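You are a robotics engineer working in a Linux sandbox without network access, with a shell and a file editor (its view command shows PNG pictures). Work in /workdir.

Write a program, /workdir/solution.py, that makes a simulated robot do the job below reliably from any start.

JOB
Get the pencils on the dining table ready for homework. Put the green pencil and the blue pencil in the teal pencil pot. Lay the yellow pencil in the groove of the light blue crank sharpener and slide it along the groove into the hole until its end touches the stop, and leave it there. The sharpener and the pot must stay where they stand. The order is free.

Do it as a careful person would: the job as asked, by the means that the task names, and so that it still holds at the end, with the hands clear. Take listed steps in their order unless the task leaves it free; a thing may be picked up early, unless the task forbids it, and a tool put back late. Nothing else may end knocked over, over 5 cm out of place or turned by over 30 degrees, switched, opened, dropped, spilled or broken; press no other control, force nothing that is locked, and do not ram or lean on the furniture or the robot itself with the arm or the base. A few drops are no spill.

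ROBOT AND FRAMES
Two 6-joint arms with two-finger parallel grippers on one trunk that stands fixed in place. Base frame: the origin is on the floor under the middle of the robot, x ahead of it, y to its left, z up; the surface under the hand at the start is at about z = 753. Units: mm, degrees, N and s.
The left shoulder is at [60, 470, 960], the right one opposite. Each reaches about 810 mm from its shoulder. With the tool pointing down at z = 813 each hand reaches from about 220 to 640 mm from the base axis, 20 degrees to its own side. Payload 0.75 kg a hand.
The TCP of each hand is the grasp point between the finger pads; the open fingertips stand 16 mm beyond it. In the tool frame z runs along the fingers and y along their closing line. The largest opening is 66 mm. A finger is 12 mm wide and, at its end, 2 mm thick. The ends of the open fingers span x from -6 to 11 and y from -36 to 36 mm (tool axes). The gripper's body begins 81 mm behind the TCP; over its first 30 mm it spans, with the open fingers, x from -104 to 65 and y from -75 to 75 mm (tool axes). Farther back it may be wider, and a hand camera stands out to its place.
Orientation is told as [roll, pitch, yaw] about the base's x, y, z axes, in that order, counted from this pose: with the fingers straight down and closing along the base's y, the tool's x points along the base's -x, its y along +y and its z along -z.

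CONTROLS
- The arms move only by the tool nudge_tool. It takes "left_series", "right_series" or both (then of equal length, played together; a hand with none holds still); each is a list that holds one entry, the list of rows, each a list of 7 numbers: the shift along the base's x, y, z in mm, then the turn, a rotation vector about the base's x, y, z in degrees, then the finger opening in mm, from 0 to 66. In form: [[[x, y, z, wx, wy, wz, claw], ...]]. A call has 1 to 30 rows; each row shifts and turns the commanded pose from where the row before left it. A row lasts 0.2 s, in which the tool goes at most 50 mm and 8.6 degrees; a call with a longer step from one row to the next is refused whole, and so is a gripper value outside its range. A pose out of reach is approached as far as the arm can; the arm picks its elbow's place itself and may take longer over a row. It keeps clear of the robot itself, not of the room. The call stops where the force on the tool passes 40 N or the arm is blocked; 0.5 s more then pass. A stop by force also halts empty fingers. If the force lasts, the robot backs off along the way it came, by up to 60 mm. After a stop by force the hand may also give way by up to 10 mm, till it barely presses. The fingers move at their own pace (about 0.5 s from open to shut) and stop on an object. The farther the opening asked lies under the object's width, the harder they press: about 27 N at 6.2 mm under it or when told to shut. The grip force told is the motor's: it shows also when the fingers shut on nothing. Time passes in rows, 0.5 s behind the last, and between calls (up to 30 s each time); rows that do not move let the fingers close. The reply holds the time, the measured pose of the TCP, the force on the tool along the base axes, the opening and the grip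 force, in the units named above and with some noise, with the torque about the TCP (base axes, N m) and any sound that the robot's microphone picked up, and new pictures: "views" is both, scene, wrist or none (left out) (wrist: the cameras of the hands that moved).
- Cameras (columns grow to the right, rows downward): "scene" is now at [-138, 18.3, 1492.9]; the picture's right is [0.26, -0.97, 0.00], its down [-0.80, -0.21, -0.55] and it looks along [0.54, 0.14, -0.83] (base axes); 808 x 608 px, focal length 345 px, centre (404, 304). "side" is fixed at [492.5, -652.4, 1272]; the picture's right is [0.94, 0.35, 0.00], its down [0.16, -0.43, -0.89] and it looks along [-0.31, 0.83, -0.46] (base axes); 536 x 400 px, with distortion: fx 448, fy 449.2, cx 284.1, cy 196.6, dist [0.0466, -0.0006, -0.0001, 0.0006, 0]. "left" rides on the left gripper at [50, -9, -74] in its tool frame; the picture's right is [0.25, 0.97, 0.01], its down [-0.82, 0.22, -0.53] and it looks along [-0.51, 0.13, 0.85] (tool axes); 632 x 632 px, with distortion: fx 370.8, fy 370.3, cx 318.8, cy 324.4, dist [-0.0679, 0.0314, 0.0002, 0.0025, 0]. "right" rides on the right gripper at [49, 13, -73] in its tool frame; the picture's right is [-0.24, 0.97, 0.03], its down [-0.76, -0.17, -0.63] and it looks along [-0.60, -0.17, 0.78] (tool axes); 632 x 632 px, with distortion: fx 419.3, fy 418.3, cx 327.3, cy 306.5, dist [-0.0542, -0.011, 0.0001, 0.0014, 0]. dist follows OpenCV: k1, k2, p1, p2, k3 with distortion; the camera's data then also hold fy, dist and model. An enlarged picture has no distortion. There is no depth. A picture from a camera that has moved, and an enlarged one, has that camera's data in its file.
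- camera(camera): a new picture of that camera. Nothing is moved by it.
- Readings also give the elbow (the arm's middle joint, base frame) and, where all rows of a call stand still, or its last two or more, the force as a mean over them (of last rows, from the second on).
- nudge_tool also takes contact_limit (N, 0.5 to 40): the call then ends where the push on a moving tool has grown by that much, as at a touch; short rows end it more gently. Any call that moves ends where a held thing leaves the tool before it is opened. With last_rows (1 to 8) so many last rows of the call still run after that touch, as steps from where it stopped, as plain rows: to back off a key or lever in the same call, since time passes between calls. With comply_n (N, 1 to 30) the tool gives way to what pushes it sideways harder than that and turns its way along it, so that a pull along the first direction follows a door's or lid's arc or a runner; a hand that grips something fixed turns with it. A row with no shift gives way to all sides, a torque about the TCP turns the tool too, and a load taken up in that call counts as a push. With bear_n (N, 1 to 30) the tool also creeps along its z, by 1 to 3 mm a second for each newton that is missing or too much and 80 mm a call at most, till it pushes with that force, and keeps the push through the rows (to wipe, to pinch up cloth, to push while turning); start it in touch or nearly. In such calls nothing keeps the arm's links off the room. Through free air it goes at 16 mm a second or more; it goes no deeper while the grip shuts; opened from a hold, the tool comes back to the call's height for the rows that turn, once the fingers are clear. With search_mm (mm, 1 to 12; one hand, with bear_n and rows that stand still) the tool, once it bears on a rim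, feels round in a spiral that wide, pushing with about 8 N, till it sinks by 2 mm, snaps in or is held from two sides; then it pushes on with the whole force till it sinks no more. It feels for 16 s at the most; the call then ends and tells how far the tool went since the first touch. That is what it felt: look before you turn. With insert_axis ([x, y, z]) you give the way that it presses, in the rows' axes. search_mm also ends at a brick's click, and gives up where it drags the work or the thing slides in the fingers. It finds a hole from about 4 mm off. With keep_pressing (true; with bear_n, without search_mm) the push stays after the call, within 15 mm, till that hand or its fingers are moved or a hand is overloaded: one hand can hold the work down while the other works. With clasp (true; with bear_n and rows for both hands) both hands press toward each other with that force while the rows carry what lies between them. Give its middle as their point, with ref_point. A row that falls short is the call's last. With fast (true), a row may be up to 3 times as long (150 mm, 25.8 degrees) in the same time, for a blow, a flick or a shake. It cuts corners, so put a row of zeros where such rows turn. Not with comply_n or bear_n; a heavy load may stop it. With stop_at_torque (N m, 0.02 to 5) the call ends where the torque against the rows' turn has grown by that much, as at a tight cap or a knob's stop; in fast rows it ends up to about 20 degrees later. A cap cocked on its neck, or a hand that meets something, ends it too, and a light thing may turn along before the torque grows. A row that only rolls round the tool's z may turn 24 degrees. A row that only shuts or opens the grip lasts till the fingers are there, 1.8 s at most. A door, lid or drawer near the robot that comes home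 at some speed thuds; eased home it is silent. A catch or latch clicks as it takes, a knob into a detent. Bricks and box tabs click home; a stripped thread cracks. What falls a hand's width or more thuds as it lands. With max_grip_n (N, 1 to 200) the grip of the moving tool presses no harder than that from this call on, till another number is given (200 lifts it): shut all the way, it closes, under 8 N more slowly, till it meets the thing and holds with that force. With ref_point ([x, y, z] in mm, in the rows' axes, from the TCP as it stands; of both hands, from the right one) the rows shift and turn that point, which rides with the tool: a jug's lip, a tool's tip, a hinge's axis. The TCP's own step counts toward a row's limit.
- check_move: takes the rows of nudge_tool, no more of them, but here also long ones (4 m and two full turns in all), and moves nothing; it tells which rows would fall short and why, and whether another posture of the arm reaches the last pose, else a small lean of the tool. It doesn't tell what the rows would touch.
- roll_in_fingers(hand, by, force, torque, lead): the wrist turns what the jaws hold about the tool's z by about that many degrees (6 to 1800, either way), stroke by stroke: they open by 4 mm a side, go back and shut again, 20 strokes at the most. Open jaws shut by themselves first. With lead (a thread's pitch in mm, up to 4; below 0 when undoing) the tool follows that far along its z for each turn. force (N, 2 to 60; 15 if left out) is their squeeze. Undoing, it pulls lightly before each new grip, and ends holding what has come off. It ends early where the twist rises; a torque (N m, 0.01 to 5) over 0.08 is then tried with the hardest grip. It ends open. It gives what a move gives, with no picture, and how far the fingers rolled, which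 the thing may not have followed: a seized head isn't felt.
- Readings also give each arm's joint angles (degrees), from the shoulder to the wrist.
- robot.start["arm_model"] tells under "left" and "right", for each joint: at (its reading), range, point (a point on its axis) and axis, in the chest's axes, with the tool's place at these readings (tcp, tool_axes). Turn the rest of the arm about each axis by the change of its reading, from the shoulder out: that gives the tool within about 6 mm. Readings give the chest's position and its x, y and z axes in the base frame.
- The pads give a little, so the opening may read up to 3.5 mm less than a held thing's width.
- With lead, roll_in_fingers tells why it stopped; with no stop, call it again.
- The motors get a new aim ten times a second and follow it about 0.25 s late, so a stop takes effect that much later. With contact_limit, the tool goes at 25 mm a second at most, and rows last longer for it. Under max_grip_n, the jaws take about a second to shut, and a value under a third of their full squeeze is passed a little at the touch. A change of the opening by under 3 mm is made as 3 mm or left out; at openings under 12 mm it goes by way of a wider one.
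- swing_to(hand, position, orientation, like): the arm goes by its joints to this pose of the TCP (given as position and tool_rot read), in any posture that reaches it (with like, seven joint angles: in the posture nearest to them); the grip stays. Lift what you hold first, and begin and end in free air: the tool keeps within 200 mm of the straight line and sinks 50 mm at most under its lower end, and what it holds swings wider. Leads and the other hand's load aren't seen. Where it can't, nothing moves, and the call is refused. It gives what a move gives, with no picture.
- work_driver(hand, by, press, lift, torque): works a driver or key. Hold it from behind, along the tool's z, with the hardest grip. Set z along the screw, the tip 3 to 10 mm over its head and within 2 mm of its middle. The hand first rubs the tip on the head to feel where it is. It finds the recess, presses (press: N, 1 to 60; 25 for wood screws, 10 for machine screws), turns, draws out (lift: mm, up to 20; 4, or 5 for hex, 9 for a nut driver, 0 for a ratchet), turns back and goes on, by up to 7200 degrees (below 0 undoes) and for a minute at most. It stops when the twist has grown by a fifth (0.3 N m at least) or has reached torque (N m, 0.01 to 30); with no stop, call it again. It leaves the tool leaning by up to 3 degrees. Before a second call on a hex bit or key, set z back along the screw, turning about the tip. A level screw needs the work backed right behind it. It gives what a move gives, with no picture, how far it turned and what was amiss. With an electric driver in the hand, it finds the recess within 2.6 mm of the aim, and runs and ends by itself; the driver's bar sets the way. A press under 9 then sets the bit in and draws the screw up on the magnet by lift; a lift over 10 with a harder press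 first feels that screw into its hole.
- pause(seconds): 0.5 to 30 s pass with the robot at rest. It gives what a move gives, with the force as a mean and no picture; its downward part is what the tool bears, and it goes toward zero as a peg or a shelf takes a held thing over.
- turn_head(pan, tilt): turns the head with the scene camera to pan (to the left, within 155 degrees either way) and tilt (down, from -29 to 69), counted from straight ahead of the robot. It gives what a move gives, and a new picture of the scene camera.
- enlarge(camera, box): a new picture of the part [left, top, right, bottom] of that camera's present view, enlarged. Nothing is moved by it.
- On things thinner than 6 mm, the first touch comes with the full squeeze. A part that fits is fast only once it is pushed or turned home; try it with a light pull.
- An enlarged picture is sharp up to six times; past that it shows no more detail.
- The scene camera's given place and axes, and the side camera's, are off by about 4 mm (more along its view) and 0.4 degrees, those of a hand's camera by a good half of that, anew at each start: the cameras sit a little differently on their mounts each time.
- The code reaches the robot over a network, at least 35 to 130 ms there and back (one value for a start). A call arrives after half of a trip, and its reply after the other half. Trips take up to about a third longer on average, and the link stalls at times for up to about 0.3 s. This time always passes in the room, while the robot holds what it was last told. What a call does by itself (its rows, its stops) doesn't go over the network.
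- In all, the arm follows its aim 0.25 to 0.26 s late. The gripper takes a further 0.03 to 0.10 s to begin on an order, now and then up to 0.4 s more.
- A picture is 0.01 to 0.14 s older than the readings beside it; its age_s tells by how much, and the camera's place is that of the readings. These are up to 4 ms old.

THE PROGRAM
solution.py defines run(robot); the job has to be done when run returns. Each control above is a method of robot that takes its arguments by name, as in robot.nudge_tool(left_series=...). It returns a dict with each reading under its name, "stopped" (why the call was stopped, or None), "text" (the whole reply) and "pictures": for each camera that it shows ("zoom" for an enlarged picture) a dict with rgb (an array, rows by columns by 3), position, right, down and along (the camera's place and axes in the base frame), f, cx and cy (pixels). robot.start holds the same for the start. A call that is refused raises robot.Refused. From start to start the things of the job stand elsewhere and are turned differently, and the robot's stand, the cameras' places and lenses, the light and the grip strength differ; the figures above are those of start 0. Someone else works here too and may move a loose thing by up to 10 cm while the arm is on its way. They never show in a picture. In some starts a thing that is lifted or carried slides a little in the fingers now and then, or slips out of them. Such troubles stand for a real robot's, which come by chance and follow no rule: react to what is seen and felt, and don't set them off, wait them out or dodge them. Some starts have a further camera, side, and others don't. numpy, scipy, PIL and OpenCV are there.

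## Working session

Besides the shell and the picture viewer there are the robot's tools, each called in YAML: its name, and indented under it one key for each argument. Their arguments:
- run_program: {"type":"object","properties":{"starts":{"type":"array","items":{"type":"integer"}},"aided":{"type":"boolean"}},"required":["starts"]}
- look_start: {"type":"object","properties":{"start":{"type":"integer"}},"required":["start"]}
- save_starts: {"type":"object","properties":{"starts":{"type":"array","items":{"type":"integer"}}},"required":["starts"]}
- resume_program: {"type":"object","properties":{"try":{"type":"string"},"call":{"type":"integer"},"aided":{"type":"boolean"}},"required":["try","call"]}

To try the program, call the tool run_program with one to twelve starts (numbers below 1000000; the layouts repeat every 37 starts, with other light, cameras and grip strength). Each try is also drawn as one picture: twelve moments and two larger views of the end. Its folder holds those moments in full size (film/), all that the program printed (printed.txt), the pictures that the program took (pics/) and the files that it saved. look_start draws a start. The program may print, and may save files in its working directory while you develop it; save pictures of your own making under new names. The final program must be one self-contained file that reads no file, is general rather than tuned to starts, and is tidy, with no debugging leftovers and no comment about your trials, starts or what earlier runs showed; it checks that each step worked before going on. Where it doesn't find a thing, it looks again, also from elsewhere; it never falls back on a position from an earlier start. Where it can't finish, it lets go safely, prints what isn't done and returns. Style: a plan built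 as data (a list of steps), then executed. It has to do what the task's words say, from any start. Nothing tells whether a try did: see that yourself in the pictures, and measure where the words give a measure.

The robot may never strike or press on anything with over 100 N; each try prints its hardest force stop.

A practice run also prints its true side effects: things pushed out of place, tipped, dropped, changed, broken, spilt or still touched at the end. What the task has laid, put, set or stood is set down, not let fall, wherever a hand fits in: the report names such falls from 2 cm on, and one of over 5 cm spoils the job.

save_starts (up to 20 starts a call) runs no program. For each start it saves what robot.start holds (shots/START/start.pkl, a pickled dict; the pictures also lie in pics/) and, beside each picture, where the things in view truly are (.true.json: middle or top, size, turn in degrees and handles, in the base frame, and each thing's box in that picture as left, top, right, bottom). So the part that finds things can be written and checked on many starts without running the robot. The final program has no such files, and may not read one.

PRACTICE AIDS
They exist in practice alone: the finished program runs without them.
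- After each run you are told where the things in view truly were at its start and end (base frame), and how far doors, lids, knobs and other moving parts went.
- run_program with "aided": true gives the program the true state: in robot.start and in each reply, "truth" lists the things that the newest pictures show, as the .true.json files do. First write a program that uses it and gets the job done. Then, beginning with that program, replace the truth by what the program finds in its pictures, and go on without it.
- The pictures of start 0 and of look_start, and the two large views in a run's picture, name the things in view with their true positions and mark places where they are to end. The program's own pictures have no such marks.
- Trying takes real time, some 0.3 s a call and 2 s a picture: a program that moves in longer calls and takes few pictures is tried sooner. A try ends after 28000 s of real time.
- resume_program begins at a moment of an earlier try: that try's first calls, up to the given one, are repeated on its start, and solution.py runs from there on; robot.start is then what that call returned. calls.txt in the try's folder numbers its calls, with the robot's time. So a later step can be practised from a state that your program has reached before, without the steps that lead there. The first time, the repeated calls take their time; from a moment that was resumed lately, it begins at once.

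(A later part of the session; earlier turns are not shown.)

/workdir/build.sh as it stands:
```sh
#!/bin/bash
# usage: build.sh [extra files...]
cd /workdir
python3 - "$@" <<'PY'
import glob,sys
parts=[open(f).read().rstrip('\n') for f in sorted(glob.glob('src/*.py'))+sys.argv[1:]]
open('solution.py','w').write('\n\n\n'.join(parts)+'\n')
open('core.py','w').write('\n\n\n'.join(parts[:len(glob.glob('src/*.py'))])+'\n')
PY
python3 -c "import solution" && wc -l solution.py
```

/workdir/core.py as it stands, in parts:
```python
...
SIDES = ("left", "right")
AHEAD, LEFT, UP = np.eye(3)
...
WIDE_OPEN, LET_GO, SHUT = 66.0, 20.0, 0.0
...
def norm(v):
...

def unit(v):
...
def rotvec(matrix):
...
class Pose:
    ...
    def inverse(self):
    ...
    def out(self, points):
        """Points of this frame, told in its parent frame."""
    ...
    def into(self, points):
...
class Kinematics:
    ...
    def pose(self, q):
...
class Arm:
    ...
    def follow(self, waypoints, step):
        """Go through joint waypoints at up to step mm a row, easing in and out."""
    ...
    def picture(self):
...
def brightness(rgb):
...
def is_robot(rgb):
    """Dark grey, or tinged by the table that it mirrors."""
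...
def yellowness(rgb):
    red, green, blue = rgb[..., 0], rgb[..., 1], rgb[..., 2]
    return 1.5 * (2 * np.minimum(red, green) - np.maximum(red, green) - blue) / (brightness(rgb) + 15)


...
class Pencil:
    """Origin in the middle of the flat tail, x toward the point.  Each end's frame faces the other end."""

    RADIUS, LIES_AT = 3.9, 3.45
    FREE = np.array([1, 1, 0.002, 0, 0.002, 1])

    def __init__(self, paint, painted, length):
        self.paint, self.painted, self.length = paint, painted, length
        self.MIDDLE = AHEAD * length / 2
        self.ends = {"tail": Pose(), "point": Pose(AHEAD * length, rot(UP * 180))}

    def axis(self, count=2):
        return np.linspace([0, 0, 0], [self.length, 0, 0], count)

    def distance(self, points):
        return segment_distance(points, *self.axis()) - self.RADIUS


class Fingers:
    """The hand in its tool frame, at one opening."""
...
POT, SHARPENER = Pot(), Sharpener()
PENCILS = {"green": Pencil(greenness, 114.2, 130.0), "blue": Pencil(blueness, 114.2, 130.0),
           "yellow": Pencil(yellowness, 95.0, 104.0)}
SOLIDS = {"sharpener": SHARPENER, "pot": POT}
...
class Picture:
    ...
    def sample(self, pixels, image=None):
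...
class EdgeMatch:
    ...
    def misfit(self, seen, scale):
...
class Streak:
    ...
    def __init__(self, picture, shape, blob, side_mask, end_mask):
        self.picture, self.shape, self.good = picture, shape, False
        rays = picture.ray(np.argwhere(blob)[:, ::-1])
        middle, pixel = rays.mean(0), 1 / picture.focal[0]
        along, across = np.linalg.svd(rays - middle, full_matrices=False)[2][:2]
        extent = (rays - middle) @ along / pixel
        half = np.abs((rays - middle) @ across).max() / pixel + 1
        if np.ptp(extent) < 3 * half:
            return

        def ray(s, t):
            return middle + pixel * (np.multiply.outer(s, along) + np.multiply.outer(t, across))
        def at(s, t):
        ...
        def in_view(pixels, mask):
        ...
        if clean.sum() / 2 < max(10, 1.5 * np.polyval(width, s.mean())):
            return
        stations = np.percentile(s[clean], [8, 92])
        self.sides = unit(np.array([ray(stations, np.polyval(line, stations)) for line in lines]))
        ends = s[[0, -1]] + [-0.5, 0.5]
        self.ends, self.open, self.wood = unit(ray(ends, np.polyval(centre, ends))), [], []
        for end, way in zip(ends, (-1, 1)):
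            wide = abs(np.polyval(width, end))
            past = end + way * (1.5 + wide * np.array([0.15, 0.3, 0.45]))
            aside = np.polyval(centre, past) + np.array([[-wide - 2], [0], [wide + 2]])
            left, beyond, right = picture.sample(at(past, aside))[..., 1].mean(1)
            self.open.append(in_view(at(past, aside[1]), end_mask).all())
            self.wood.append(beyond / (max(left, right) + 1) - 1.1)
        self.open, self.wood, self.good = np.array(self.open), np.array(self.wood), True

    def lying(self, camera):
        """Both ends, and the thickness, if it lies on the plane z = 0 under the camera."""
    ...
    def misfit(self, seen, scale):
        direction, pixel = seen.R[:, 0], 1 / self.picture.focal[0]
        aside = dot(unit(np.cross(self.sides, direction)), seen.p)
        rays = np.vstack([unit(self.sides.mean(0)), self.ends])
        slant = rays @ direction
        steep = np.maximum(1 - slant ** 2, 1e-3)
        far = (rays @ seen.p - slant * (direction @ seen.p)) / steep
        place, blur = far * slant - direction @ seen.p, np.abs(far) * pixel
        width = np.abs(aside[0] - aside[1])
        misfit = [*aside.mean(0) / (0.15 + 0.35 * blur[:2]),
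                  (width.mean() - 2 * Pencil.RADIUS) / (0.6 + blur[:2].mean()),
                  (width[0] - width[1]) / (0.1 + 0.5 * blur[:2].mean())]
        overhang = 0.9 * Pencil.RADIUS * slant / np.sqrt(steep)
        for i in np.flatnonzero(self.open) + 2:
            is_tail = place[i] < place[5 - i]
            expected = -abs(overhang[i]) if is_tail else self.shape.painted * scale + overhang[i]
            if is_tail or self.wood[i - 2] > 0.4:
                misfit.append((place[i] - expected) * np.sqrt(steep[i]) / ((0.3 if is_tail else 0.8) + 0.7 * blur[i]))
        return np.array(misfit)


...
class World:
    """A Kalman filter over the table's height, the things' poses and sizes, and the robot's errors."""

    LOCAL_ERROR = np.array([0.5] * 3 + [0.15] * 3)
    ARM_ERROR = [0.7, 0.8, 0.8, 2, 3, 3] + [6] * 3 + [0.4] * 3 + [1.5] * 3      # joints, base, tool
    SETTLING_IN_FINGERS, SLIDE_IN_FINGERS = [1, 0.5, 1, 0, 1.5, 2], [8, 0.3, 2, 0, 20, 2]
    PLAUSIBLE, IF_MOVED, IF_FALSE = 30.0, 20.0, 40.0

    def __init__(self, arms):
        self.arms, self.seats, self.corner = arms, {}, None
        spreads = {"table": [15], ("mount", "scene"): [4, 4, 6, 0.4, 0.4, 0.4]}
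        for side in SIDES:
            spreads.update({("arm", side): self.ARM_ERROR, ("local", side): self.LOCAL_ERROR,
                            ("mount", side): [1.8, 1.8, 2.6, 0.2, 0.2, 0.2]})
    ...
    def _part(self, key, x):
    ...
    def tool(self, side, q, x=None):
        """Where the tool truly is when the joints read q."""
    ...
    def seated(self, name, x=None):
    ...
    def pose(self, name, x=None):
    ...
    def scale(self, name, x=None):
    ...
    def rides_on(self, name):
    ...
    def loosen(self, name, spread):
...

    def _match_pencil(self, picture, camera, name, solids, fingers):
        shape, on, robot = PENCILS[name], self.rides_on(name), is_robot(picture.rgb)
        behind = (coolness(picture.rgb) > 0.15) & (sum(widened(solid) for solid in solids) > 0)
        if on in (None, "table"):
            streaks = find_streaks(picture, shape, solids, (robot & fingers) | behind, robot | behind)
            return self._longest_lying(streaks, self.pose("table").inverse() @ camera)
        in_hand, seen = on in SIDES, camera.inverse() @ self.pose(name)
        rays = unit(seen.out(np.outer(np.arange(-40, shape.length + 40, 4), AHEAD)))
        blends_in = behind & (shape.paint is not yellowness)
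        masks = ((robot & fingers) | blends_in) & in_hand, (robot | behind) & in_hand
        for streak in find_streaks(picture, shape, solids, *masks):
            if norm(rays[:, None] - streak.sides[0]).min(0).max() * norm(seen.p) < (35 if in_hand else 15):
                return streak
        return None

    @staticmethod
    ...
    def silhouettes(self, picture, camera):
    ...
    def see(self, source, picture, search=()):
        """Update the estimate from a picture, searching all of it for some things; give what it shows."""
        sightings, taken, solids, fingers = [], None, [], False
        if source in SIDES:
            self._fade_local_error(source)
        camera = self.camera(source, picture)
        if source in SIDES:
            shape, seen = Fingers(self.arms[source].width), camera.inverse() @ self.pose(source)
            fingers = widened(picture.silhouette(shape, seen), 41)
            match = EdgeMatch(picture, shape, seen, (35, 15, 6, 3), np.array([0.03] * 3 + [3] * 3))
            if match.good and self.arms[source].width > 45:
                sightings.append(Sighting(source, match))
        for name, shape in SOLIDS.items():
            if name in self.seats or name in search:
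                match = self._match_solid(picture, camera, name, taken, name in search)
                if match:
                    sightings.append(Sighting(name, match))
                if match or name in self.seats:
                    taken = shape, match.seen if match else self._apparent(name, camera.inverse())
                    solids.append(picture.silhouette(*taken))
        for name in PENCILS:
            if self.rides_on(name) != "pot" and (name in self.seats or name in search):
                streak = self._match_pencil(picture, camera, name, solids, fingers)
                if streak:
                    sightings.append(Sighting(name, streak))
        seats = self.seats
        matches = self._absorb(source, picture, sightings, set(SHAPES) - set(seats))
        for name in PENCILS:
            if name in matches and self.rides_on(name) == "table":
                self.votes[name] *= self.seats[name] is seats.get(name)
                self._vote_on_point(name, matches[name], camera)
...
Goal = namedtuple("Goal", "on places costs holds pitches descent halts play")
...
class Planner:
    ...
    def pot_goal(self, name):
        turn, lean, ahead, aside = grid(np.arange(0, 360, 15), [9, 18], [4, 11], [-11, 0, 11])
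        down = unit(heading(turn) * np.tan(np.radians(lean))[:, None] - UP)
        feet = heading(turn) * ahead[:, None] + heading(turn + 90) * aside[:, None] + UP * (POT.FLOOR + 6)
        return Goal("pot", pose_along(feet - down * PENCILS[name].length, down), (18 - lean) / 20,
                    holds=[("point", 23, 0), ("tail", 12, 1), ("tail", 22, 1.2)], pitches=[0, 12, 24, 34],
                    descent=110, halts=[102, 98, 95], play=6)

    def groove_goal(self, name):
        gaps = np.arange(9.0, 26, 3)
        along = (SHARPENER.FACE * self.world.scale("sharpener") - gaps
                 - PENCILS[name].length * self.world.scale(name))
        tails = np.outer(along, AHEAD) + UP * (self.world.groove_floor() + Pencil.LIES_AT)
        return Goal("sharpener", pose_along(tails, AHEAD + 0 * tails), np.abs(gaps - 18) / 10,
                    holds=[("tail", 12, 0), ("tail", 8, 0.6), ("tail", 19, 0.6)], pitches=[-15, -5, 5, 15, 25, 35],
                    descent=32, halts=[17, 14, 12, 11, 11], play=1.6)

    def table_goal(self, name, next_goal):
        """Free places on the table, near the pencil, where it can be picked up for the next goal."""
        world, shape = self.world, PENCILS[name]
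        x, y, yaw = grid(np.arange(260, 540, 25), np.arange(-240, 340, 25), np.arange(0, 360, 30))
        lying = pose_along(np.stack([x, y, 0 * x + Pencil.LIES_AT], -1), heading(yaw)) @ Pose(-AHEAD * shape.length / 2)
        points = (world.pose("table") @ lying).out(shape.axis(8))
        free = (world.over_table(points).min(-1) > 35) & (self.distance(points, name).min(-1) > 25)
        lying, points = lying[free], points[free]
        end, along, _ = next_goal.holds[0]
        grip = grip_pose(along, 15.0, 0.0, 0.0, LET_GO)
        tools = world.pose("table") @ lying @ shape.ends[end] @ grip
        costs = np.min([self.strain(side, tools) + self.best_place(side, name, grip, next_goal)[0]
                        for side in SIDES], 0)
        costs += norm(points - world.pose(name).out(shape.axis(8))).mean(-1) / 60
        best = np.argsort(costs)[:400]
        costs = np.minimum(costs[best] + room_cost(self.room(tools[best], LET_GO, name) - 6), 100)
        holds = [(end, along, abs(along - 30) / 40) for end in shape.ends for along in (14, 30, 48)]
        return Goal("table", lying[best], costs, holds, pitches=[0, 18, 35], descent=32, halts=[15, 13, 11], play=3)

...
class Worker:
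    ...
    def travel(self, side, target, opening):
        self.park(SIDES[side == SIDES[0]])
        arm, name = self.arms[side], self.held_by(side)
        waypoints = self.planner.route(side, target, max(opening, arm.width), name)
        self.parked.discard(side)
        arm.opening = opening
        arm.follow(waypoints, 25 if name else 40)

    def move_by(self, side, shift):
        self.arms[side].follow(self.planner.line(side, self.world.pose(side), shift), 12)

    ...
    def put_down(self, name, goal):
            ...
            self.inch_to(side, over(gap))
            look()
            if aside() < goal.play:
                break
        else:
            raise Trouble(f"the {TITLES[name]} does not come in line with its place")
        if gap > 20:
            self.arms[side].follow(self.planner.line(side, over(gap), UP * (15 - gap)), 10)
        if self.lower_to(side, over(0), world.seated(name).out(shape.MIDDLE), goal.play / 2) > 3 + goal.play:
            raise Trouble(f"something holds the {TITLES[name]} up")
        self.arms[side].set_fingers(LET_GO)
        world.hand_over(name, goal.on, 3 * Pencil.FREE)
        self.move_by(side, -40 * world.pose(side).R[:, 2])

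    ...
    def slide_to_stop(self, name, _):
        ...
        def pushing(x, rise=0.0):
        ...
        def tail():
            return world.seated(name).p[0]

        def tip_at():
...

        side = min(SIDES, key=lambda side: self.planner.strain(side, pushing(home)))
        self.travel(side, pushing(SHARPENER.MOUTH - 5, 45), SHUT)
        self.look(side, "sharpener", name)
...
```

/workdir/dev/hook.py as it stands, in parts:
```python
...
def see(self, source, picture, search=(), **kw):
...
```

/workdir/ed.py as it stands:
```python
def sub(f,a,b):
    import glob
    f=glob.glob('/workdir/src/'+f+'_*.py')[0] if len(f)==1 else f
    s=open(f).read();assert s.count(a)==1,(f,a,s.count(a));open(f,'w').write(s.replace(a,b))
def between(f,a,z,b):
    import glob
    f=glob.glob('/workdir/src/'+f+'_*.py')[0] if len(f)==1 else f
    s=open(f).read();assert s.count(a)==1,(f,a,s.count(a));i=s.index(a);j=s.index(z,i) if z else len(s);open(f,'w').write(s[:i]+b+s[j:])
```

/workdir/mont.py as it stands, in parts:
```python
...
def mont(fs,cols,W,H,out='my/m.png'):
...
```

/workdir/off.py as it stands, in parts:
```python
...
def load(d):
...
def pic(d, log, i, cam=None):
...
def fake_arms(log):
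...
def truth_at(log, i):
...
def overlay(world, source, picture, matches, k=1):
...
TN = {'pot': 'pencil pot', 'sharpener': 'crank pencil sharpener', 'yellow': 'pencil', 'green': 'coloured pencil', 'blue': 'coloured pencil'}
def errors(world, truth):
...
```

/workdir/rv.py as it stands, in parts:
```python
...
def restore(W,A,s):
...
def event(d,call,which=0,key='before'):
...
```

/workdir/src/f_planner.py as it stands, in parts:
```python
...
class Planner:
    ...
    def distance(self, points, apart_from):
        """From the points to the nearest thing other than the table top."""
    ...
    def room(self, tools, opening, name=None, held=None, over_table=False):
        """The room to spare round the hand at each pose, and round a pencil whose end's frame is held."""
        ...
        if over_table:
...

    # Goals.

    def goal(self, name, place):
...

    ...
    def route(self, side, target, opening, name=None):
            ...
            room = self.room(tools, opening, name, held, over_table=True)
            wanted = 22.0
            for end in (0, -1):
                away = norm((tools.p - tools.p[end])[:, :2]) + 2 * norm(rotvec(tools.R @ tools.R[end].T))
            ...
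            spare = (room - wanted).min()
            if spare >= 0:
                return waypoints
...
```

```bash
cd /workdir && cat > e5.py <<'EOF'
from ed import *
sub('c','''    return 1.5 * (2 * np.minimum(red, green) - np.maximum(red, green) - blue) / (brightness(rgb) + 15)
''','''    share = (np.minimum(red, green) - np.abs(red - green) / 2 - blue) / (brightness(rgb) + 15)
    return np.minimum(1.5 * share - 0.13, 0.65)
''')
sub('d','''        self.picture, self.shape, self.good = picture, shape, False
        rays =''','''        self.picture, self.shape, self.good = picture, shape, False
        self.thickness = Pencil.SEEN_ANYHOW
        rays =''')
sub('d','''            past = end + way * (1.5 + wide * np.array([0.15, 0.3, 0.45]))
            aside = np.polyval(centre, past) + np.array([[-wide - 2], [0], [wide + 2]])
            left, beyond, right = picture.sample(at(past, aside))[..., 1].mean(1)
            self.open.append(in_view(at(past, aside[1]), end_mask).all())
''','''            short, past = end + way * np.outer([-1, 1], 1.5 + wide * np.array([0.15, 0.3, 0.45]))
            aside = np.polyval(centre, past) + np.array([[-wide - 2], [0], [wide + 2]])
            left, beyond, right = picture.sample(at(past, aside))[..., 1].mean(1)
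            before, after = (shape.paint(picture.sample(at(s, np.polyval(centre, s)))) for s in (short, past))
            is_abrupt = before.min() - after.mean() > 0.45 * np.median(richest)
            self.open.append(is_abrupt and in_view(at(past, aside[1]), end_mask).all())
''')
sub('d','''(width.mean() - 2 * Pencil.RADIUS) / (0.6 + blur[:2].mean()),''','''(width.mean() - self.thickness[0]) / (self.thickness[1] * (1 + 1.6 * blur[:2].mean())),''')
sub('c','''    RADIUS, LIES_AT = 3.9, 3.45
''','''    RADIUS, LIES_AT = 3.9, 3.45
    SEEN_ANYHOW, OVER_CORNERS = (7.8, 0.6), (8.05, 0.11)                    # thickness and its spread
''')
sub('e','''SETTLING_IN_FINGERS, SLIDE_IN_FINGERS = [1, 0.5, 1, 0, 1.5, 2], [8, 0.3, 2, 0, 20, 2]''',
'''SETTLING_IN_FINGERS = [1, 0.5, 1, 0, 2.5, 0.7]
    SAG_IN_FINGERS, SLIDE_IN_FINGERS = [0.5, 0, 0.2, 0, 4, 0], [6, 0.1, 1.5, 0, 25, 0.3]''')
sub('e','''    def _match_pencil(self, picture, camera, name, solids, fingers):
        shape, on, robot = PENCILS[name], self.rides_on(name), is_robot(picture.rgb)
''','''    def _match_pencil(self, source, picture, name, solids, fingers):
        shape, on, robot = PENCILS[name], self.rides_on(name), is_robot(picture.rgb)
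        camera = self.camera(source, picture)
''')
sub('e','''(35 if in_hand else 15):
                return streak''','''(35 if in_hand else 15):
                if on == source and self.arms[on].width > 5.7:
                    streak.thickness = Pencil.OVER_CORNERS
                return streak''')
sub('e','streak = self._match_pencil(picture, camera, name, solids, fingers)','streak = self._match_pencil(source, picture, name, solids, fingers)')
sub('e','''        camera = self.camera(source, picture)
        streak = self._match_pencil(picture, camera, name, self.silhouettes(picture, camera), False)''','''        solids = self.silhouettes(picture, self.camera(source, picture))
        streak = self._match_pencil(source, picture, name, solids, False)''')
sub('g','''        arm.follow(waypoints, 25 if name else 40)
''','''        arm.follow(waypoints, 25 if name else 40)
        if name:
            self.world.loosen(name, World.SAG_IN_FINGERS)
''')
sub('g','''self.travel(side, pushing(SHARPENER.MOUTH - 5, 45), SHUT)''','''self.travel(side, pushing(min(tail() + 12, SHARPENER.MOUTH - 5), 45), SHUT)''')
sub('f','halts=[17, 14, 12, 11, 11]','halts=[17, 14] + [12] * 7')
sub('f','halts=[102, 98, 95]','halts=[102, 98, 96, 96, 96]')
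sub('f','''return Goal("table", lying[best], costs, holds, pitches=[0, 18, 35], descent=32, halts=[15, 13, 11], play=3)''',
'''return Goal("table", lying[best], costs, holds, pitches=[0, 18, 35], descent=32, halts=[15] + [12] * 4, play=4)''')
EOF
python3 e5.py && ./build.sh dev/record.py dev/hook.py
cat > t34.py <<'EOF'
# replay the in-hand looks with the present code
from rv import *
import glob
errs=[]
for d in sorted(sum([glob.glob('runs/'+a+'*') for a in sys.argv[1:]],[])):
    log,ev=load(d);A=fake_arms(log);W=World(A);V=World(fake_arms(log));last=None
    for e in ev:
        restore(V,V.arms,e['before'])
        held=[n for n in PENCILS if V.rides_on(n) in SIDES]
        if not held: last=None;continue
        n=held[0];side=V.rides_on(n)
        if last!=n: restore(W,A,e['before']);print();print(d[5:],e['call'],n[0],side[0],end=' ');last=n;sl=W.slots[n][:6];W.P[sl,sl]=np.square(World.SETTLING_IN_FINGERS)
        else:
            if norm(rotvec(A[side].reading.R@V.arms[side].reading.R.T))>4 or norm(A[side].reading.p-V.arms[side].reading.p)>25: W.loosen(n,World.SAG_IN_FINGERS)
            for s in SIDES: A[s].reading,A[s].q,A[s].width=V.arms[s].reading,V.arms[s].q,V.arms[s].width
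        m=W.see(e['source'],pic(d,log,e['call'],'zoom' if e['source']=='scene' else side),e['search'])
        if e['source']!=side: continue
        T=truth_at(log,e['call']);ref='sharpener' if n=='yellow' else 'pot'
        t=[t for t in T if t['name']==TN[ref]][0];gauge=W.pose(ref).p-np.r_[t['centre'][:2],t['foot_top_z'][0]]
        est=W.pose(n).out(PENCILS[n].MIDDLE*W.scale(n));ts=[np.array(t['centre'])+gauge for t in log[e['call']][2]['truth'] if t['name']==TN[n]]
        if not ts: continue
        c=min(ts,key=lambda c:norm(c-est));tool=W.pose(side);u=tool.into(est)-tool.into(c);errs.append(u)
        print('(%+.0f %+.0f%s)'%(u[0],u[2],' '+''.join('o' if o else '.' for o in m[n].open) if n in m else ' X'),end='')
print();print(np.sqrt(np.mean(np.square(errs),0)))
EOF
(python3 t34.py 017 > my/a.txt &  python3 t34.py 018 > my/b.txt; wait); cat my/a.txt my/b.txt
```

```text
1811 solution.py

017_start0 23 b r (+0 +0 o.)(-2 +0 o.)(-1 +0 o.)
017_start0 57 y l (-1 -0 .o)(-0 +0 .o)(+0 -0 .o)
017_start0 127 g r (+0 +1 o.)(+0 +1 o.)(+0 +0 o.)
017_start0 160 g r (-0 +1 o.)(-2 +1 o.)(-2 +1 o.)
017_start1 23 g r (-2 +0 ..)(-4 +4 ..)(-3 +4 ..)
017_start1 55 b r (-2 -0 ..)(-1 -0 ..)(-0 -2 ..)(-1 +1 ..)
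017_start1 94 y r (+1 +1 ..)(+2 +1 ..)(-0 -0 ..)
017_start1 129 y l (+0 +0 .o)(+0 -0 .o)(+1 +1 .o)(+1 +1 .o)
017_start11 24 g l (-2 +0 .o)(+1 -1 .o)(+1 +1 .o)
017_start11 58 b l (-0 +0 .o)(-0 +1 .o)(-0 +1 .o)
017_start11 90 y l (+0 -1 ..)(-1 -1 ..)(-2 -0 ..)(-1 +0 ..)
017_start11 140 y l (+1 +1 .o)(-0 +0 .o)(+0 -0 .o)
017_start12 26 b l (-0 -1 .o)(-3 +1 .o)(-3 +1 .o)
017_start12 78 g r (+1 -1 o.)(-3 +1 o.)(-3 +2 o.)
017_start8 26 b r (-1 -1 o.)(-4 +0 o.)(-4 +1 o.)
017_start8 62 g r (-1 +0 o.)(-4 -1 o.)(-1 -2 o.)
017_start8 96 y l (-2 +2 .o)(-1 +0 ..)(-1 +1 ..)
017_start9 25 g r (+0 -0 o.)(-8 +9 o.)(-2 -2 o.)
017_start9 59 b r (+0 +0 o.)(-2 +0 o.)(-3 -1 .o)
017_start9 94 y l (-0 -0 .o)(-0 -1 .o)(-1 -1 .o)(-1 -1 .o)
[1.95 1.29 1.57]

018_start1 23 g r (-1 -0 ..)(-3 +5 ..)(-3 +4 ..)
018_start1 56 b r (-1 -0 ..)(-0 +4 ..)(-1 +4 ..)
018_start1 91 y l (+1 +1 o.)(+1 +0 o.)(+0 +0 o.)
018_start1 123 y l (-1 +1 .o)(+0 -1 .o)(+1 -1 .o)
018_start10 23 y l (-0 +2 ..)(-1 +1 .o)(-1 +0 .o)
018_start10 97 b r (+0 +2 .o)(+1 +2 .o)(+1 +2 .o)
018_start10 129 g r (+0 +0 ..)(-1 -1 ..)(-2 -0 ..)
018_start12 23 b r (-1 -0 ..)(-3 -0 ..)(-1 -1 ..)
018_start12 70 y l (+0 -0 .o)(-0 -1 .o)(+1 -2 .o)
018_start12 140 g r (-2 +1 ..)(-1 +1 ..)(-0 +0 ..)
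018_start12 175 g r (-0 +1 o.)(-1 +0 o.)(-1 +0 o.)
018_start4 40 g r (-1 +1 o.)(-0 +2 o.)(-1 +0 o.)
018_start4 73 b r (+1 +1 ..)(-0 -0 o.)(-0 -1 o.)
018_start4 106 y l (-1 +1 .o)(-1 -0 ..)(-1 -2 ..)(-1 -2 ..)(-1 -2 ..)(-2 -2 ..)(-1 -2 ..)(-2 -1 .o)(+0 -1 .o)
018_start4 153 y l (-0 +0 .o)(+1 -3 .o)(+2 -4 .o)(+1 -3 .o)(+2 -3 .o)(+1 -0 .o)(+2 -1 .o)(+2 -1 .o)
018_start4 201 y l (+0 -1 .o)(-0 -1 .o)(-1 -1 .o)
018_start5 23 b r (+0 +1 ..)(+0 +3 ..)(+1 +1 ..)
018_start5 55 g r (-1 +1 ..)(-1 +3 ..)(+0 +3 ..)
018_start5 87 y l (-0 -0 .o)(-0 +0 .o)(+0 -1 .o)
018_start6 23 g r (+0 -0 o.)(-1 -2 o.)(-1 -2 o.)
018_start6 72 y l (-1 +0 ..)(-0 -0 ..)(-1 -0 ..)(-0 -0 ..)
018_start6 132 b r (+0 -1 o.)(-1 +2 o.)(-1 +3 o.)
018_start7 23 b r (+1 -0 .o)(-1 +3 .o)(-1 +1 .o)
018_start7 55 g r (-1 -0 .o)(-13 -10 o.)(+2 -1 oo)(+0 -1 oo)
018_start7 96 g l (-0 -1 .o)(-6 +2 .o)(-6 +3 .o)
018_start7 128 y l (-2 +1 .o)(-1 +0 ..)(-1 +1 ..)(-1 +1 ..)(-2 +1 ..)(-1 +1 ..)
018_start9 26 g r (+0 -0 o.)(-2 -1 o.)(-2 -1 o.)
018_start9 62 b r (-1 -1 o.)(-2 -2 o.)(-2 -2 o.)
018_start9 97 y l (+0 -0 .o)(-0 -0 .o)(+1 -1 .o)
[1.9  1.04 1.89]
```

```bash
cd /workdir && cat > t35.py <<'EOF'
from rv import *
ims=[]
for a in sys.argv[1:]:
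    run,c,n=a.split(':');W,e,p,log=event('runs/'+run,int(c),-1);side=e['source'];W.loosen(n,World.SAG_IN_FINGERS)
    print(a,'w',W.arms[side].width,'before',W._part(n,None),np.sqrt(np.diag(W.P)[W.slots[n]]))
    m=W.see(side,p);seen=W.camera(side,p).inverse()@W.pose(n)
    print('  after',W._part(n,None),np.sqrt(np.diag(W.P)[W.slots[n]]),'misfit',m[n].misfit(seen,W.scale(n)),m[n].open,m[n].wood,errors(W,truth_at(log,int(c))))
    ims.append(overlay(W,side,p,m))
mont(ims,len(ims),630,630)
EOF
python3 t35.py 018_start7:59:green 018_start4:157:yellow
```

```text
018_start7:59:green w 6.2 before [ 1.92  0.31 -0.4   0.   -0.45 -0.38 -0.  ] [0.72 0.25 0.8  0.   4.06 0.35 0.01]
  after [-7.17  0.07 -1.18  0.   42.61  0.23 -0.  ] [3.11 0.24 1.64 0.   1.58 0.28 0.  ] misfit [ 0.63 -0.92 -0.32 -0.56] [ True False] [-0.32  5.27] s(-6.9 1.2 1.1 |0.8) p(-5.1 1.3 1.1) b(-0.7 1.1 0.2 |14.7) g(-5.7 -0.4 16.8 |0.8) y(-4.8 1.1 0.5 |0.5)
018_start4:157:yellow w 6.3 before [ 0.46  0.16  0.04  0.   -0.21 -0.1  -0.  ] [0.77 0.23 0.68 0.   4.08 0.37 0.  ]
  after [ 2.08  0.14 -1.33  0.   18.9   0.02 -0.  ] [1.   0.19 1.31 0.   2.92 0.34 0.  ] misfit [ 0.22 -0.04 -0.73  0.78  0.1 ] [False  True] [-1.1   0.12] s(-1.4 -3.3 0.9 |0.2) p(-1.1 -2.9 0.9) g(-1.3 5.8 2.4 |36.9) b(7.2 -1.6 -3.1 |32.2) y(-0.6 -3.0 4.1 |-0.4)
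```

View /workdir/my/m.png

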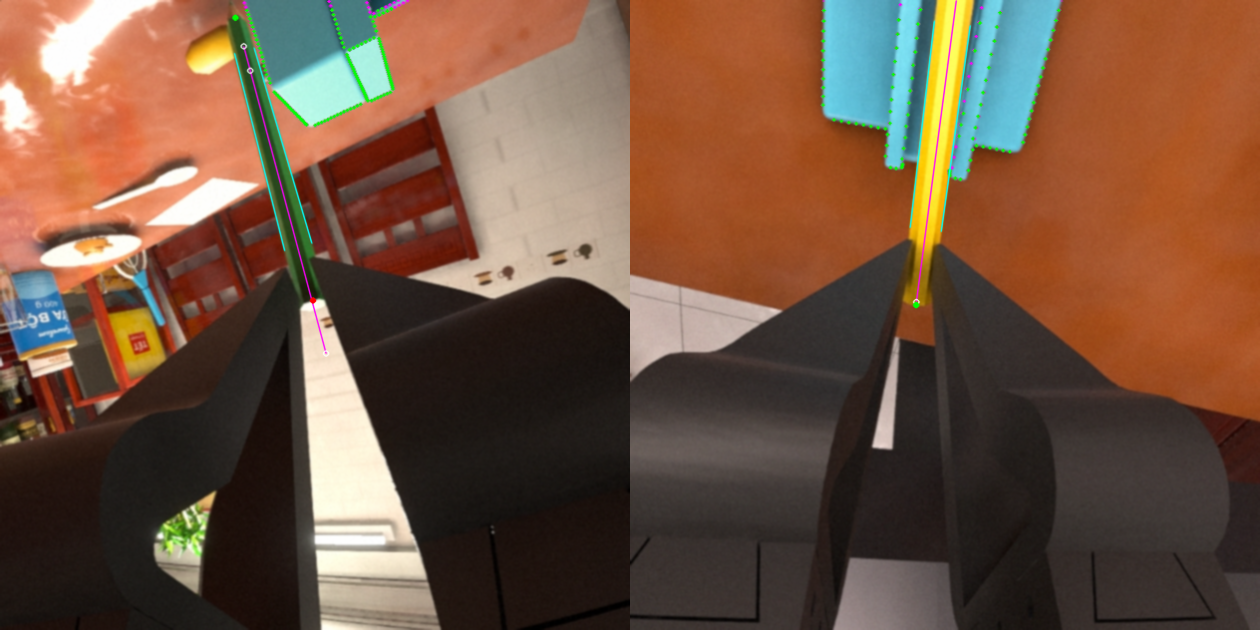

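```bash
cd /workdir && cat > e6.py <<'EOF'
from ed import *
sub('f','''    # Goals.
''','''    def room_to_droop(self, tools, name):
        """How far from the pot and the sharpener a held pencil would be, had it swung down in the fingers."""
        world = self.world
        ends = world.seated(name).out(PENCILS[name].axis()) - Fingers.END
        drooped = unit(tools.R @ unit(ends[norm(ends).argmax()]) - 1.2 * UP)
        points = tools.out(Fingers.END) + np.multiply.outer(np.linspace(0, norm(ends).max(), 15), drooped)
        return np.min([shape.distance(world.pose(key).into(points)) for key, shape in SOLIDS.items()], (0, 1))

    # Goals.
''')
between('f','''            wanted = 22.0
''','''            if spare >= 0:''','''            away = np.array([norm((tools.p - tools.p[end])[:, :2]) + 2 * norm(rotvec(tools.R @ tools.R[end].T))
                             for end in (0, -1)])
            wanted = np.minimum(room[[0, -1], None], 3) - 2 + 0.7 * away
            spare = (room - wanted.min(0, initial=22)).min()
            if name:
                spare = (self.room_to_droop(tools, name) - 8).min(initial=spare, where=away.min(0) > 4)
''')
sub('g','goal.play / 2) > 3 + goal.play:','goal.play / 2) > 4.5 + goal.play:')
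EOF
python3 e6.py && ./build.sh dev/record.py dev/hook.py && sed -n '/def route/,$p' src/f_planner.py
```

```text
1820 solution.py
    def route(self, side, target, opening, name=None):
        """Joint waypoints to a tool pose: up, across at the lowest level with room, and down."""
        world, best = self.world, (-np.inf, None)
        start, held = world.pose(side), world.seated(name) if name else None
        for level in min(start.p[2], target.p[2]) + np.array([0, 25, 50, 80, 120, 160, 200, 250, 300]):
            waypoints = [*self.line(side, start, UP * max(level - start.p[2], 0)),
                         *self.line(side, target, UP * max(level - target.p[2], 0))[::-1]]
            path = np.vstack([np.linspace(a, b, int(np.abs((b - a) * [4, 4, 3, 2, 2, 1]).max() / 5) + 2)
                              for a, b in zip(waypoints, waypoints[1:])])
            tools = world.tool(side, path)
            room = self.room(tools, opening, name, held, over_table=True)
            away = np.array([norm((tools.p - tools.p[end])[:, :2]) + 2 * norm(rotvec(tools.R @ tools.R[end].T))
                             for end in (0, -1)])
            wanted = np.minimum(room[[0, -1], None], 3) - 2 + 0.7 * away
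            spare = (room - wanted.min(0, initial=22)).min()
            if name:
                spare = (self.room_to_droop(tools, name) - 8).min(initial=spare, where=away.min(0) > 4)
            if spare >= 0:
                return waypoints
            if room.min() > min(room[0], room[-1], 0) - 4:
                best = max(best, (spare, waypoints), key=lambda pair: pair[0])
        if best[1] is None:
            raise Trouble(f"the {side} hand has no clear way")
        return best[1]
```

run_program:
  starts: [4,6,7,13,14,15,16,17,18,19,39,40]
  aided: true

```text
start 4: the program ran to its end; ended at 279 s after 163 calls; force stops 0; side effects: none; picture: runs/019_start4/film.png
truly, at the start (base frame, mm): coloured pencil middle [355.0, -188.0, 749.0], turned -151.0 degrees; pencil pot middle [434.0, -81.0, 793.0], turned -105.0 degrees; coloured pencil middle [298.0, 37.0, 749.0], turned 93.0 degrees; pencil middle [352.0, 6.0, 749.0], turned 88.0 degrees; sharpener bore top [413.0, 123.0, 796.0], turned -87.0 degrees; crank pencil sharpener middle [434.0, 124.0, 796.0], turned -87.0 degrees; sharpener crank middle [540.0, 130.0, 786.0], turned to -0.0 degrees (shut 0.0, open 360.0)
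truly, at the end (base frame, mm): coloured pencil middle [449.0, -82.0, 811.0], turned -22.0 degrees; pencil pot middle [434.0, -81.0, 793.0], turned -105.0 degrees; coloured pencil middle [428.0, -102.0, 813.0], turned -84.0 degrees; pencil middle [412.0, 122.0, 799.0], turned 3.0 degrees; sharpener bore top [414.0, 123.0, 796.0], turned -87.0 degrees
truly, parts that move: sharpener crank turns from 0 (shut) to 360 (open) degrees: -0 at the start, -0 to -0 on the way, 0 at the end
put the blue pencil in the pot
put the green pencil in the pot
  the right camera does not show the green pencil
lay the yellow pencil in the groove
slide the yellow pencil to the stop
put the green pencil in the pot
All done.

start 6: the program ran to its end; ended at 240 s after 146 calls; force stops 0; side effects: none; picture: runs/019_start6/film.png
truly, at the start (base frame, mm): coloured pencil middle [435.0, -163.0, 745.0], turned -120.0 degrees; pencil pot middle [484.0, -38.0, 789.0], turned 121.0 degrees; coloured pencil middle [356.0, 8.0, 745.0], turned -27.0 degrees; pencil middle [425.0, 92.0, 745.0], turned -2.0 degrees; sharpener bore top [457.0, 190.0, 792.0], turned -102.0 degrees; crank pencil sharpener middle [478.0, 185.0, 792.0], turned -102.0 degrees; sharpener crank middle [582.0, 164.0, 782.0], turned to -0.0 degrees (shut 0.0, open 360.0)
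truly, at the end (base frame, mm): coloured pencil middle [497.0, -30.0, 807.0], turned 2.0 degrees; pencil pot middle [485.0, -38.0, 789.0], turned 121.0 degrees; coloured pencil middle [496.0, -47.0, 806.0], turned -180.0 degrees; pencil middle [457.0, 191.0, 795.0], turned -12.0 degrees; sharpener bore top [459.0, 190.0, 792.0], turned -102.0 degrees
truly, parts that move: sharpener crank turns from 0 (shut) to 360 (open) degrees: -0 at the start, -0 to -0 on the way, -0 at the end
put the green pencil in the pot
put the blue pencil in the pot
lay the yellow pencil in the groove
slide the yellow pencil to the stop
All done.

start 7: the program ran to its end; ended at 231 s after 142 calls; force stops 0; side effects: none; picture: runs/019_start7/film.png
truly, at the start (base frame, mm): coloured pencil middle [451.0, -170.0, 746.0], turned 74.0 degrees; pencil pot middle [542.0, -9.0, 790.0], turned -88.0 degrees; coloured pencil middle [365.0, -102.0, 746.0], turned 115.0 degrees; pencil middle [460.0, 64.0, 746.0], turned 108.0 degrees; sharpener bore top [485.0, 188.0, 792.0], turned -93.0 degrees; crank pencil sharpener middle [506.0, 187.0, 792.0], turned -93.0 degrees; sharpener crank middle [612.0, 182.0, 783.0], turned to -0.0 degrees (shut 0.0, open 360.0)
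truly, at the end (base frame, mm): coloured pencil middle [553.0, -10.0, 805.0], turned -167.0 degrees; pencil pot middle [542.0, -9.0, 790.0], turned -88.0 degrees; coloured pencil middle [556.0, 1.0, 808.0], turned 71.0 degrees; pencil middle [483.0, 188.0, 796.0], turned -3.0 degrees; sharpener bore top [485.0, 188.0, 792.0], turned -93.0 degrees
truly, parts that move: sharpener crank turns from 0 (shut) to 360 (open) degrees: -0 at the start, -0 to -0 on the way, -0 at the end
put the blue pencil in the pot
put the green pencil in the pot
lay the yellow pencil in the groove
slide the yellow pencil to the stop
All done.

start 13: the program ran to its end; ended at 262 s after 161 calls; force stops 0; side effects: none; picture: runs/019_start13/film.png
truly, at the start (base frame, mm): coloured pencil middle [443.0, -116.0, 748.0], turned -36.0 degrees; pencil pot middle [474.0, -13.0, 792.0], turned -119.0 degrees; coloured pencil middle [345.0, -52.0, 748.0], turned -177.0 degrees; pencil middle [452.0, 114.0, 748.0], turned -32.0 degrees; sharpener bore top [452.0, 209.0, 794.0], turned -89.0 degrees; crank pencil sharpener middle [473.0, 209.0, 794.0], turned -89.0 degrees; sharpener crank middle [579.0, 210.0, 785.0], turned to -0.0 degrees (shut 0.0, open 360.0)
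truly, at the end (base frame, mm): coloured pencil middle [483.0, 0.0, 810.0], turned -122.0 degrees; pencil pot middle [474.0, -13.0, 792.0], turned -119.0 degrees; coloured pencil middle [483.0, -21.0, 809.0], turned -6.0 degrees; pencil middle [451.0, 209.0, 798.0], turned 1.0 degrees; sharpener bore top [453.0, 209.0, 794.0], turned -89.0 degrees; crank pencil sharpener middle [474.0, 209.0, 794.0], turned -89.0 degrees
truly, parts that move: sharpener crank turns from 0 (shut) to 360 (open) degrees: -0 at the start, -0 to -0 on the way, 0 at the end
put the blue pencil in the pot
  the blue pencil is not where it was
put the green pencil in the pot
lay the yellow pencil in the groove
slide the yellow pencil to the stop
put the blue pencil in the pot
All done.

start 14: the program ran to its end; ended at 241 s after 148 calls; force stops 0; side effects: none; picture: runs/019_start14/film.png
truly, at the start (base frame, mm): coloured pencil middle [432.0, -37.0, 751.0], turned -3.0 degrees; pencil pot middle [486.0, -158.0, 795.0], turned -15.0 degrees; coloured pencil middle [349.0, -8.0, 751.0], turned 5.0 degrees; pencil middle [370.0, 65.0, 751.0], turned 7.0 degrees; sharpener bore top [454.0, 138.0, 797.0], turned -97.0 degrees; crank pencil sharpener middle [476.0, 135.0, 797.0], turned -97.0 degrees; sharpener crank middle [580.0, 122.0, 788.0], turned to -0.0 degrees (shut 0.0, open 360.0)
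truly, at the end (base frame, mm): coloured pencil middle [497.0, -169.0, 813.0], turned 147.0 degrees; pencil pot middle [486.0, -158.0, 795.0], turned -15.0 degrees; coloured pencil middle [491.0, -176.0, 813.0], turned 147.0 degrees; pencil middle [453.0, 138.0, 801.0], turned -7.0 degrees; sharpener bore top [455.0, 138.0, 797.0], turned -97.0 degrees
truly, parts that move: sharpener crank turns from 0 (shut) to 360 (open) degrees: -0 at the start, -0 to -0 on the way, -0 at the end
put the green pencil in the pot
put the blue pencil in the pot
lay the yellow pencil in the groove
slide the yellow pencil to the stop
All done.

start 15: the program ran to its end; ended at 291 s after 182 calls; force stops 0; side effects: none; picture: runs/019_start15/film.png
truly, at the start (base frame, mm): coloured pencil middle [397.0, -79.0, 761.0], turned -118.0 degrees; pencil pot middle [464.0, 62.0, 805.0], turned -91.0 degrees; coloured pencil middle [262.0, 46.0, 761.0], turned 92.0 degrees; pencil middle [286.0, 186.0, 761.0], turned 93.0 degrees; sharpener bore top [423.0, 237.0, 807.0], turned -77.0 degrees; crank pencil sharpener middle [444.0, 242.0, 807.0], turned -77.0 degrees; sharpener crank middle [547.0, 265.0, 798.0], turned to -0.0 degrees (shut 0.0, open 360.0)
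truly, at the end (base frame, mm): coloured pencil middle [481.0, 60.0, 823.0], turned 26.0 degrees; pencil pot middle [464.0, 63.0, 805.0], turned -91.0 degrees; coloured pencil middle [471.0, 72.0, 821.0], turned 23.0 degrees; pencil middle [423.0, 236.0, 811.0], turned 13.0 degrees; sharpener bore top [425.0, 238.0, 807.0], turned -77.0 degrees; crank pencil sharpener middle [445.0, 242.0, 807.0], turned -77.0 degrees; sharpener crank middle [549.0, 265.0, 798.0], turned to 0.0 degrees (shut 0.0, open 360.0)
truly, parts that move: sharpener crank turns from 0 (shut) to 360 (open) degrees: -0 at the start, -0 to -0 on the way, 0 at the end
put the blue pencil in the pot
  the left arm was stopped: stopped in row 6 (left hand): the held thing left the tool; the commanded pose is now the measured one
put the green pencil in the pot
  the green pencil is not where it was
lay the yellow pencil in the groove
slide the yellow pencil to the stop
put the blue pencil in the pot
put the green pencil in the pot
All done.

start 16: the program ran to its end; ended at 317 s after 191 calls; force stops 0; side effects: none; picture: runs/019_start16/film.png
truly, at the start (base frame, mm): coloured pencil middle [396.0, -159.0, 746.0], turned 40.0 degrees; pencil pot middle [420.0, -26.0, 790.0], turned -151.0 degrees; coloured pencil middle [303.0, -195.0, 746.0], turned 64.0 degrees; pencil middle [297.0, 9.0, 746.0], turned 90.0 degrees; sharpener bore top [442.0, 103.0, 792.0], turned -89.0 degrees; crank pencil sharpener middle [464.0, 103.0, 792.0], turned -89.0 degrees; sharpener crank middle [569.0, 104.0, 783.0], turned to -0.0 degrees (shut 0.0, open 360.0)
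truly, at the end (base frame, mm): coloured pencil middle [430.0, -24.0, 807.0], turned -14.0 degrees; pencil pot middle [420.0, -26.0, 790.0], turned -151.0 degrees; coloured pencil middle [431.0, -36.0, 806.0], turned -2.0 degrees; pencil middle [440.0, 101.0, 796.0], turned 1.0 degrees; sharpener bore top [442.0, 103.0, 792.0], turned -89.0 degrees
truly, parts that move: sharpener crank turns from 0 (shut) to 360 (open) degrees: -0 at the start, -0 to -0 on the way, -0 at the end
put the blue pencil in the pot
put the green pencil in the pot
lay the yellow pencil in the groove
  the yellow pencil is not where it was
lay the yellow pencil in the groove
lay the yellow pencil in the groove
slide the yellow pencil to the stop
All done.

start 17: the program ran to its end; ended at 274 s after 169 calls; force stops 0; side effects: none; picture: runs/019_start17/film.png
truly, at the start (base frame, mm): coloured pencil middle [379.0, -63.0, 750.0], turned -63.0 degrees; pencil pot middle [449.0, -56.0, 794.0], turned 97.0 degrees; coloured pencil middle [292.0, -38.0, 750.0], turned 107.0 degrees; pencil middle [396.0, 48.0, 750.0], turned 25.0 degrees; sharpener bore top [394.0, 189.0, 797.0], turned -71.0 degrees; crank pencil sharpener middle [414.0, 196.0, 797.0], turned -71.0 degrees; sharpener crank middle [515.0, 229.0, 787.0], turned to -0.0 degrees (shut 0.0, open 360.0)
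truly, at the end (base frame, mm): coloured pencil middle [462.0, -51.0, 812.0], turned 160.0 degrees; pencil pot middle [448.0, -54.0, 794.0], turned 96.0 degrees; coloured pencil middle [456.0, -62.0, 810.0], turned 161.0 degrees; pencil middle [393.0, 190.0, 800.0], turned 19.0 degrees; sharpener bore top [395.0, 189.0, 797.0], turned -71.0 degrees; crank pencil sharpener middle [416.0, 196.0, 797.0], turned -71.0 degrees; sharpener crank middle [516.0, 230.0, 787.0], turned to -0.0 degrees (shut 0.0, open 360.0)
truly, parts that move: sharpener crank turns from 0 (shut) to 360 (open) degrees: -0 at the start, -0 to -0 on the way, -0 at the end
put the blue pencil in the pot
  the right arm was stopped: stopped in row 1 (right hand): the held thing left the tool; the commanded pose is now the measured one
put the green pencil in the pot
lay the yellow pencil in the groove
slide the yellow pencil to the stop
put the blue pencil in the pot
All done.

start 18: the program ran to its end; ended at 244 s after 150 calls; force stops 0; side effects: none; picture: runs/019_start18/film.png
truly, at the start (base frame, mm): coloured pencil middle [346.0, -85.0, 745.0], turned 97.0 degrees; pencil pot middle [444.0, -39.0, 789.0], turned -170.0 degrees; coloured pencil middle [319.0, 83.0, 745.0], turned 73.0 degrees; pencil middle [420.0, 133.0, 745.0], turned 93.0 degrees; sharpener bore top [389.0, 264.0, 791.0], turned -98.0 degrees; crank pencil sharpener middle [411.0, 261.0, 791.0], turned -98.0 degrees; sharpener crank middle [515.0, 247.0, 782.0], turned to -0.0 degrees (shut 0.0, open 360.0)
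truly, at the end (base frame, mm): coloured pencil middle [456.0, -34.0, 804.0], turned 170.0 degrees; pencil pot middle [444.0, -39.0, 789.0], turned -170.0 degrees; coloured pencil middle [449.0, -53.0, 806.0], turned -105.0 degrees; pencil middle [388.0, 263.0, 795.0], turned -8.0 degrees; sharpener bore top [390.0, 264.0, 791.0], turned -98.0 degrees; crank pencil sharpener middle [412.0, 261.0, 791.0], turned -98.0 degrees; sharpener crank middle [516.0, 246.0, 782.0], turned to -0.0 degrees (shut 0.0, open 360.0)
truly, parts that move: sharpener crank turns from 0 (shut) to 360 (open) degrees: -0 at the start, -0 to -0 on the way, -0 at the end
put the blue pencil in the pot
put the green pencil in the pot
lay the yellow pencil in the groove
slide the yellow pencil to the stop
All done.

start 19: the program ran to its end; ended at 266 s after 161 calls; force stops 0; side effects: none; picture: runs/019_start19/film.png
truly, at the start (base frame, mm): coloured pencil middle [299.0, -46.0, 761.0], turned -91.0 degrees; pencil pot middle [444.0, -135.0, 805.0], turned 97.0 degrees; coloured pencil middle [388.0, 9.0, 761.0], turned -102.0 degrees; pencil middle [442.0, 34.0, 761.0], turned -82.0 degrees; sharpener bore top [457.0, 143.0, 807.0], turned -96.0 degrees; crank pencil sharpener middle [479.0, 141.0, 807.0], turned -96.0 degrees; sharpener crank middle [584.0, 130.0, 798.0], turned to -0.0 degrees (shut 0.0, open 360.0)
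truly, at the end (base frame, mm): coloured pencil middle [449.0, -148.0, 822.0], turned -35.0 degrees; pencil pot middle [445.0, -135.0, 805.0], turned 97.0 degrees; coloured pencil middle [454.0, -140.0, 821.0], turned -33.0 degrees; pencil middle [456.0, 143.0, 811.0], turned -6.0 degrees; sharpener bore top [458.0, 143.0, 807.0], turned -96.0 degrees
truly, parts that move: sharpener crank turns from 0 (shut) to 360 (open) degrees: -0 at the start, -0 to -0 on the way, -0 at the end
put the green pencil in the pot
  the green pencil is not where it was
put the blue pencil in the pot
put the green pencil in the pot
lay the yellow pencil in the groove
slide the yellow pencil to the stop
All done.

start 39: the program ran to its end; ended at 235 s after 146 calls; force stops 0; side effects: none; picture: runs/019_start39/film.png
truly, at the start (base frame, mm): coloured pencil middle [388.0, -180.0, 754.0], turned -174.0 degrees; pencil pot middle [433.0, -20.0, 798.0], turned 35.0 degrees; coloured pencil middle [289.0, -10.0, 754.0], turned 82.0 degrees; pencil middle [302.0, 125.0, 754.0], turned -8.0 degrees; sharpener bore top [439.0, 143.0, 800.0], turned -73.0 degrees; crank pencil sharpener middle [459.0, 150.0, 800.0], turned -73.0 degrees; sharpener crank middle [560.0, 181.0, 790.0], turned to -0.0 degrees (shut 0.0, open 360.0)
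truly, at the end (base frame, mm): coloured pencil middle [440.0, -32.0, 814.0], turned -16.0 degrees; pencil pot middle [432.0, -21.0, 798.0], turned 34.0 degrees; coloured pencil middle [444.0, -20.0, 813.0], turned -27.0 degrees; pencil middle [439.0, 144.0, 804.0], turned 17.0 degrees; sharpener bore top [441.0, 144.0, 800.0], turned -73.0 degrees
truly, parts that move: sharpener crank turns from 0 (shut) to 360 (open) degrees: -0 at the start, -0 to -0 on the way, -0 at the end
put the blue pencil in the pot
put the green pencil in the pot
lay the yellow pencil in the groove
slide the yellow pencil to the stop
All done.

start 40: the program ran to its end; ended at 237 s after 141 calls; force stops 0; side effects: none; picture: runs/019_start40/film.png
truly, at the start (base frame, mm): coloured pencil middle [407.0, -142.0, 758.0], turned -99.0 degrees; pencil pot middle [357.0, 55.0, 802.0], turned -144.0 degrees; coloured pencil middle [332.0, -21.0, 758.0], turned -160.0 degrees; pencil middle [290.0, 195.0, 758.0], turned -90.0 degrees; sharpener bore top [404.0, 198.0, 804.0], turned -89.0 degrees; crank pencil sharpener middle [426.0, 199.0, 804.0], turned -89.0 degrees; sharpener crank middle [531.0, 202.0, 795.0], turned to -0.0 degrees (shut 0.0, open 360.0)
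truly, at the end (base frame, mm): coloured pencil middle [361.0, 74.0, 821.0], turned -64.0 degrees; pencil pot middle [357.0, 55.0, 802.0], turned -144.0 degrees; coloured pencil middle [343.0, 42.0, 821.0], turned -152.0 degrees; pencil middle [403.0, 198.0, 808.0], turned 1.0 degrees; sharpener bore top [405.0, 198.0, 804.0], turned -89.0 degrees; crank pencil sharpener middle [427.0, 199.0, 804.0], turned -89.0 degrees
truly, parts that move: sharpener crank turns from 0 (shut) to 360 (open) degrees: -0 at the start, -0 to -0 on the way, 0 at the end
put the blue pencil in the pot
put the green pencil in the pot
lay the yellow pencil in the groove
slide the yellow pencil to the stop
All done.
```

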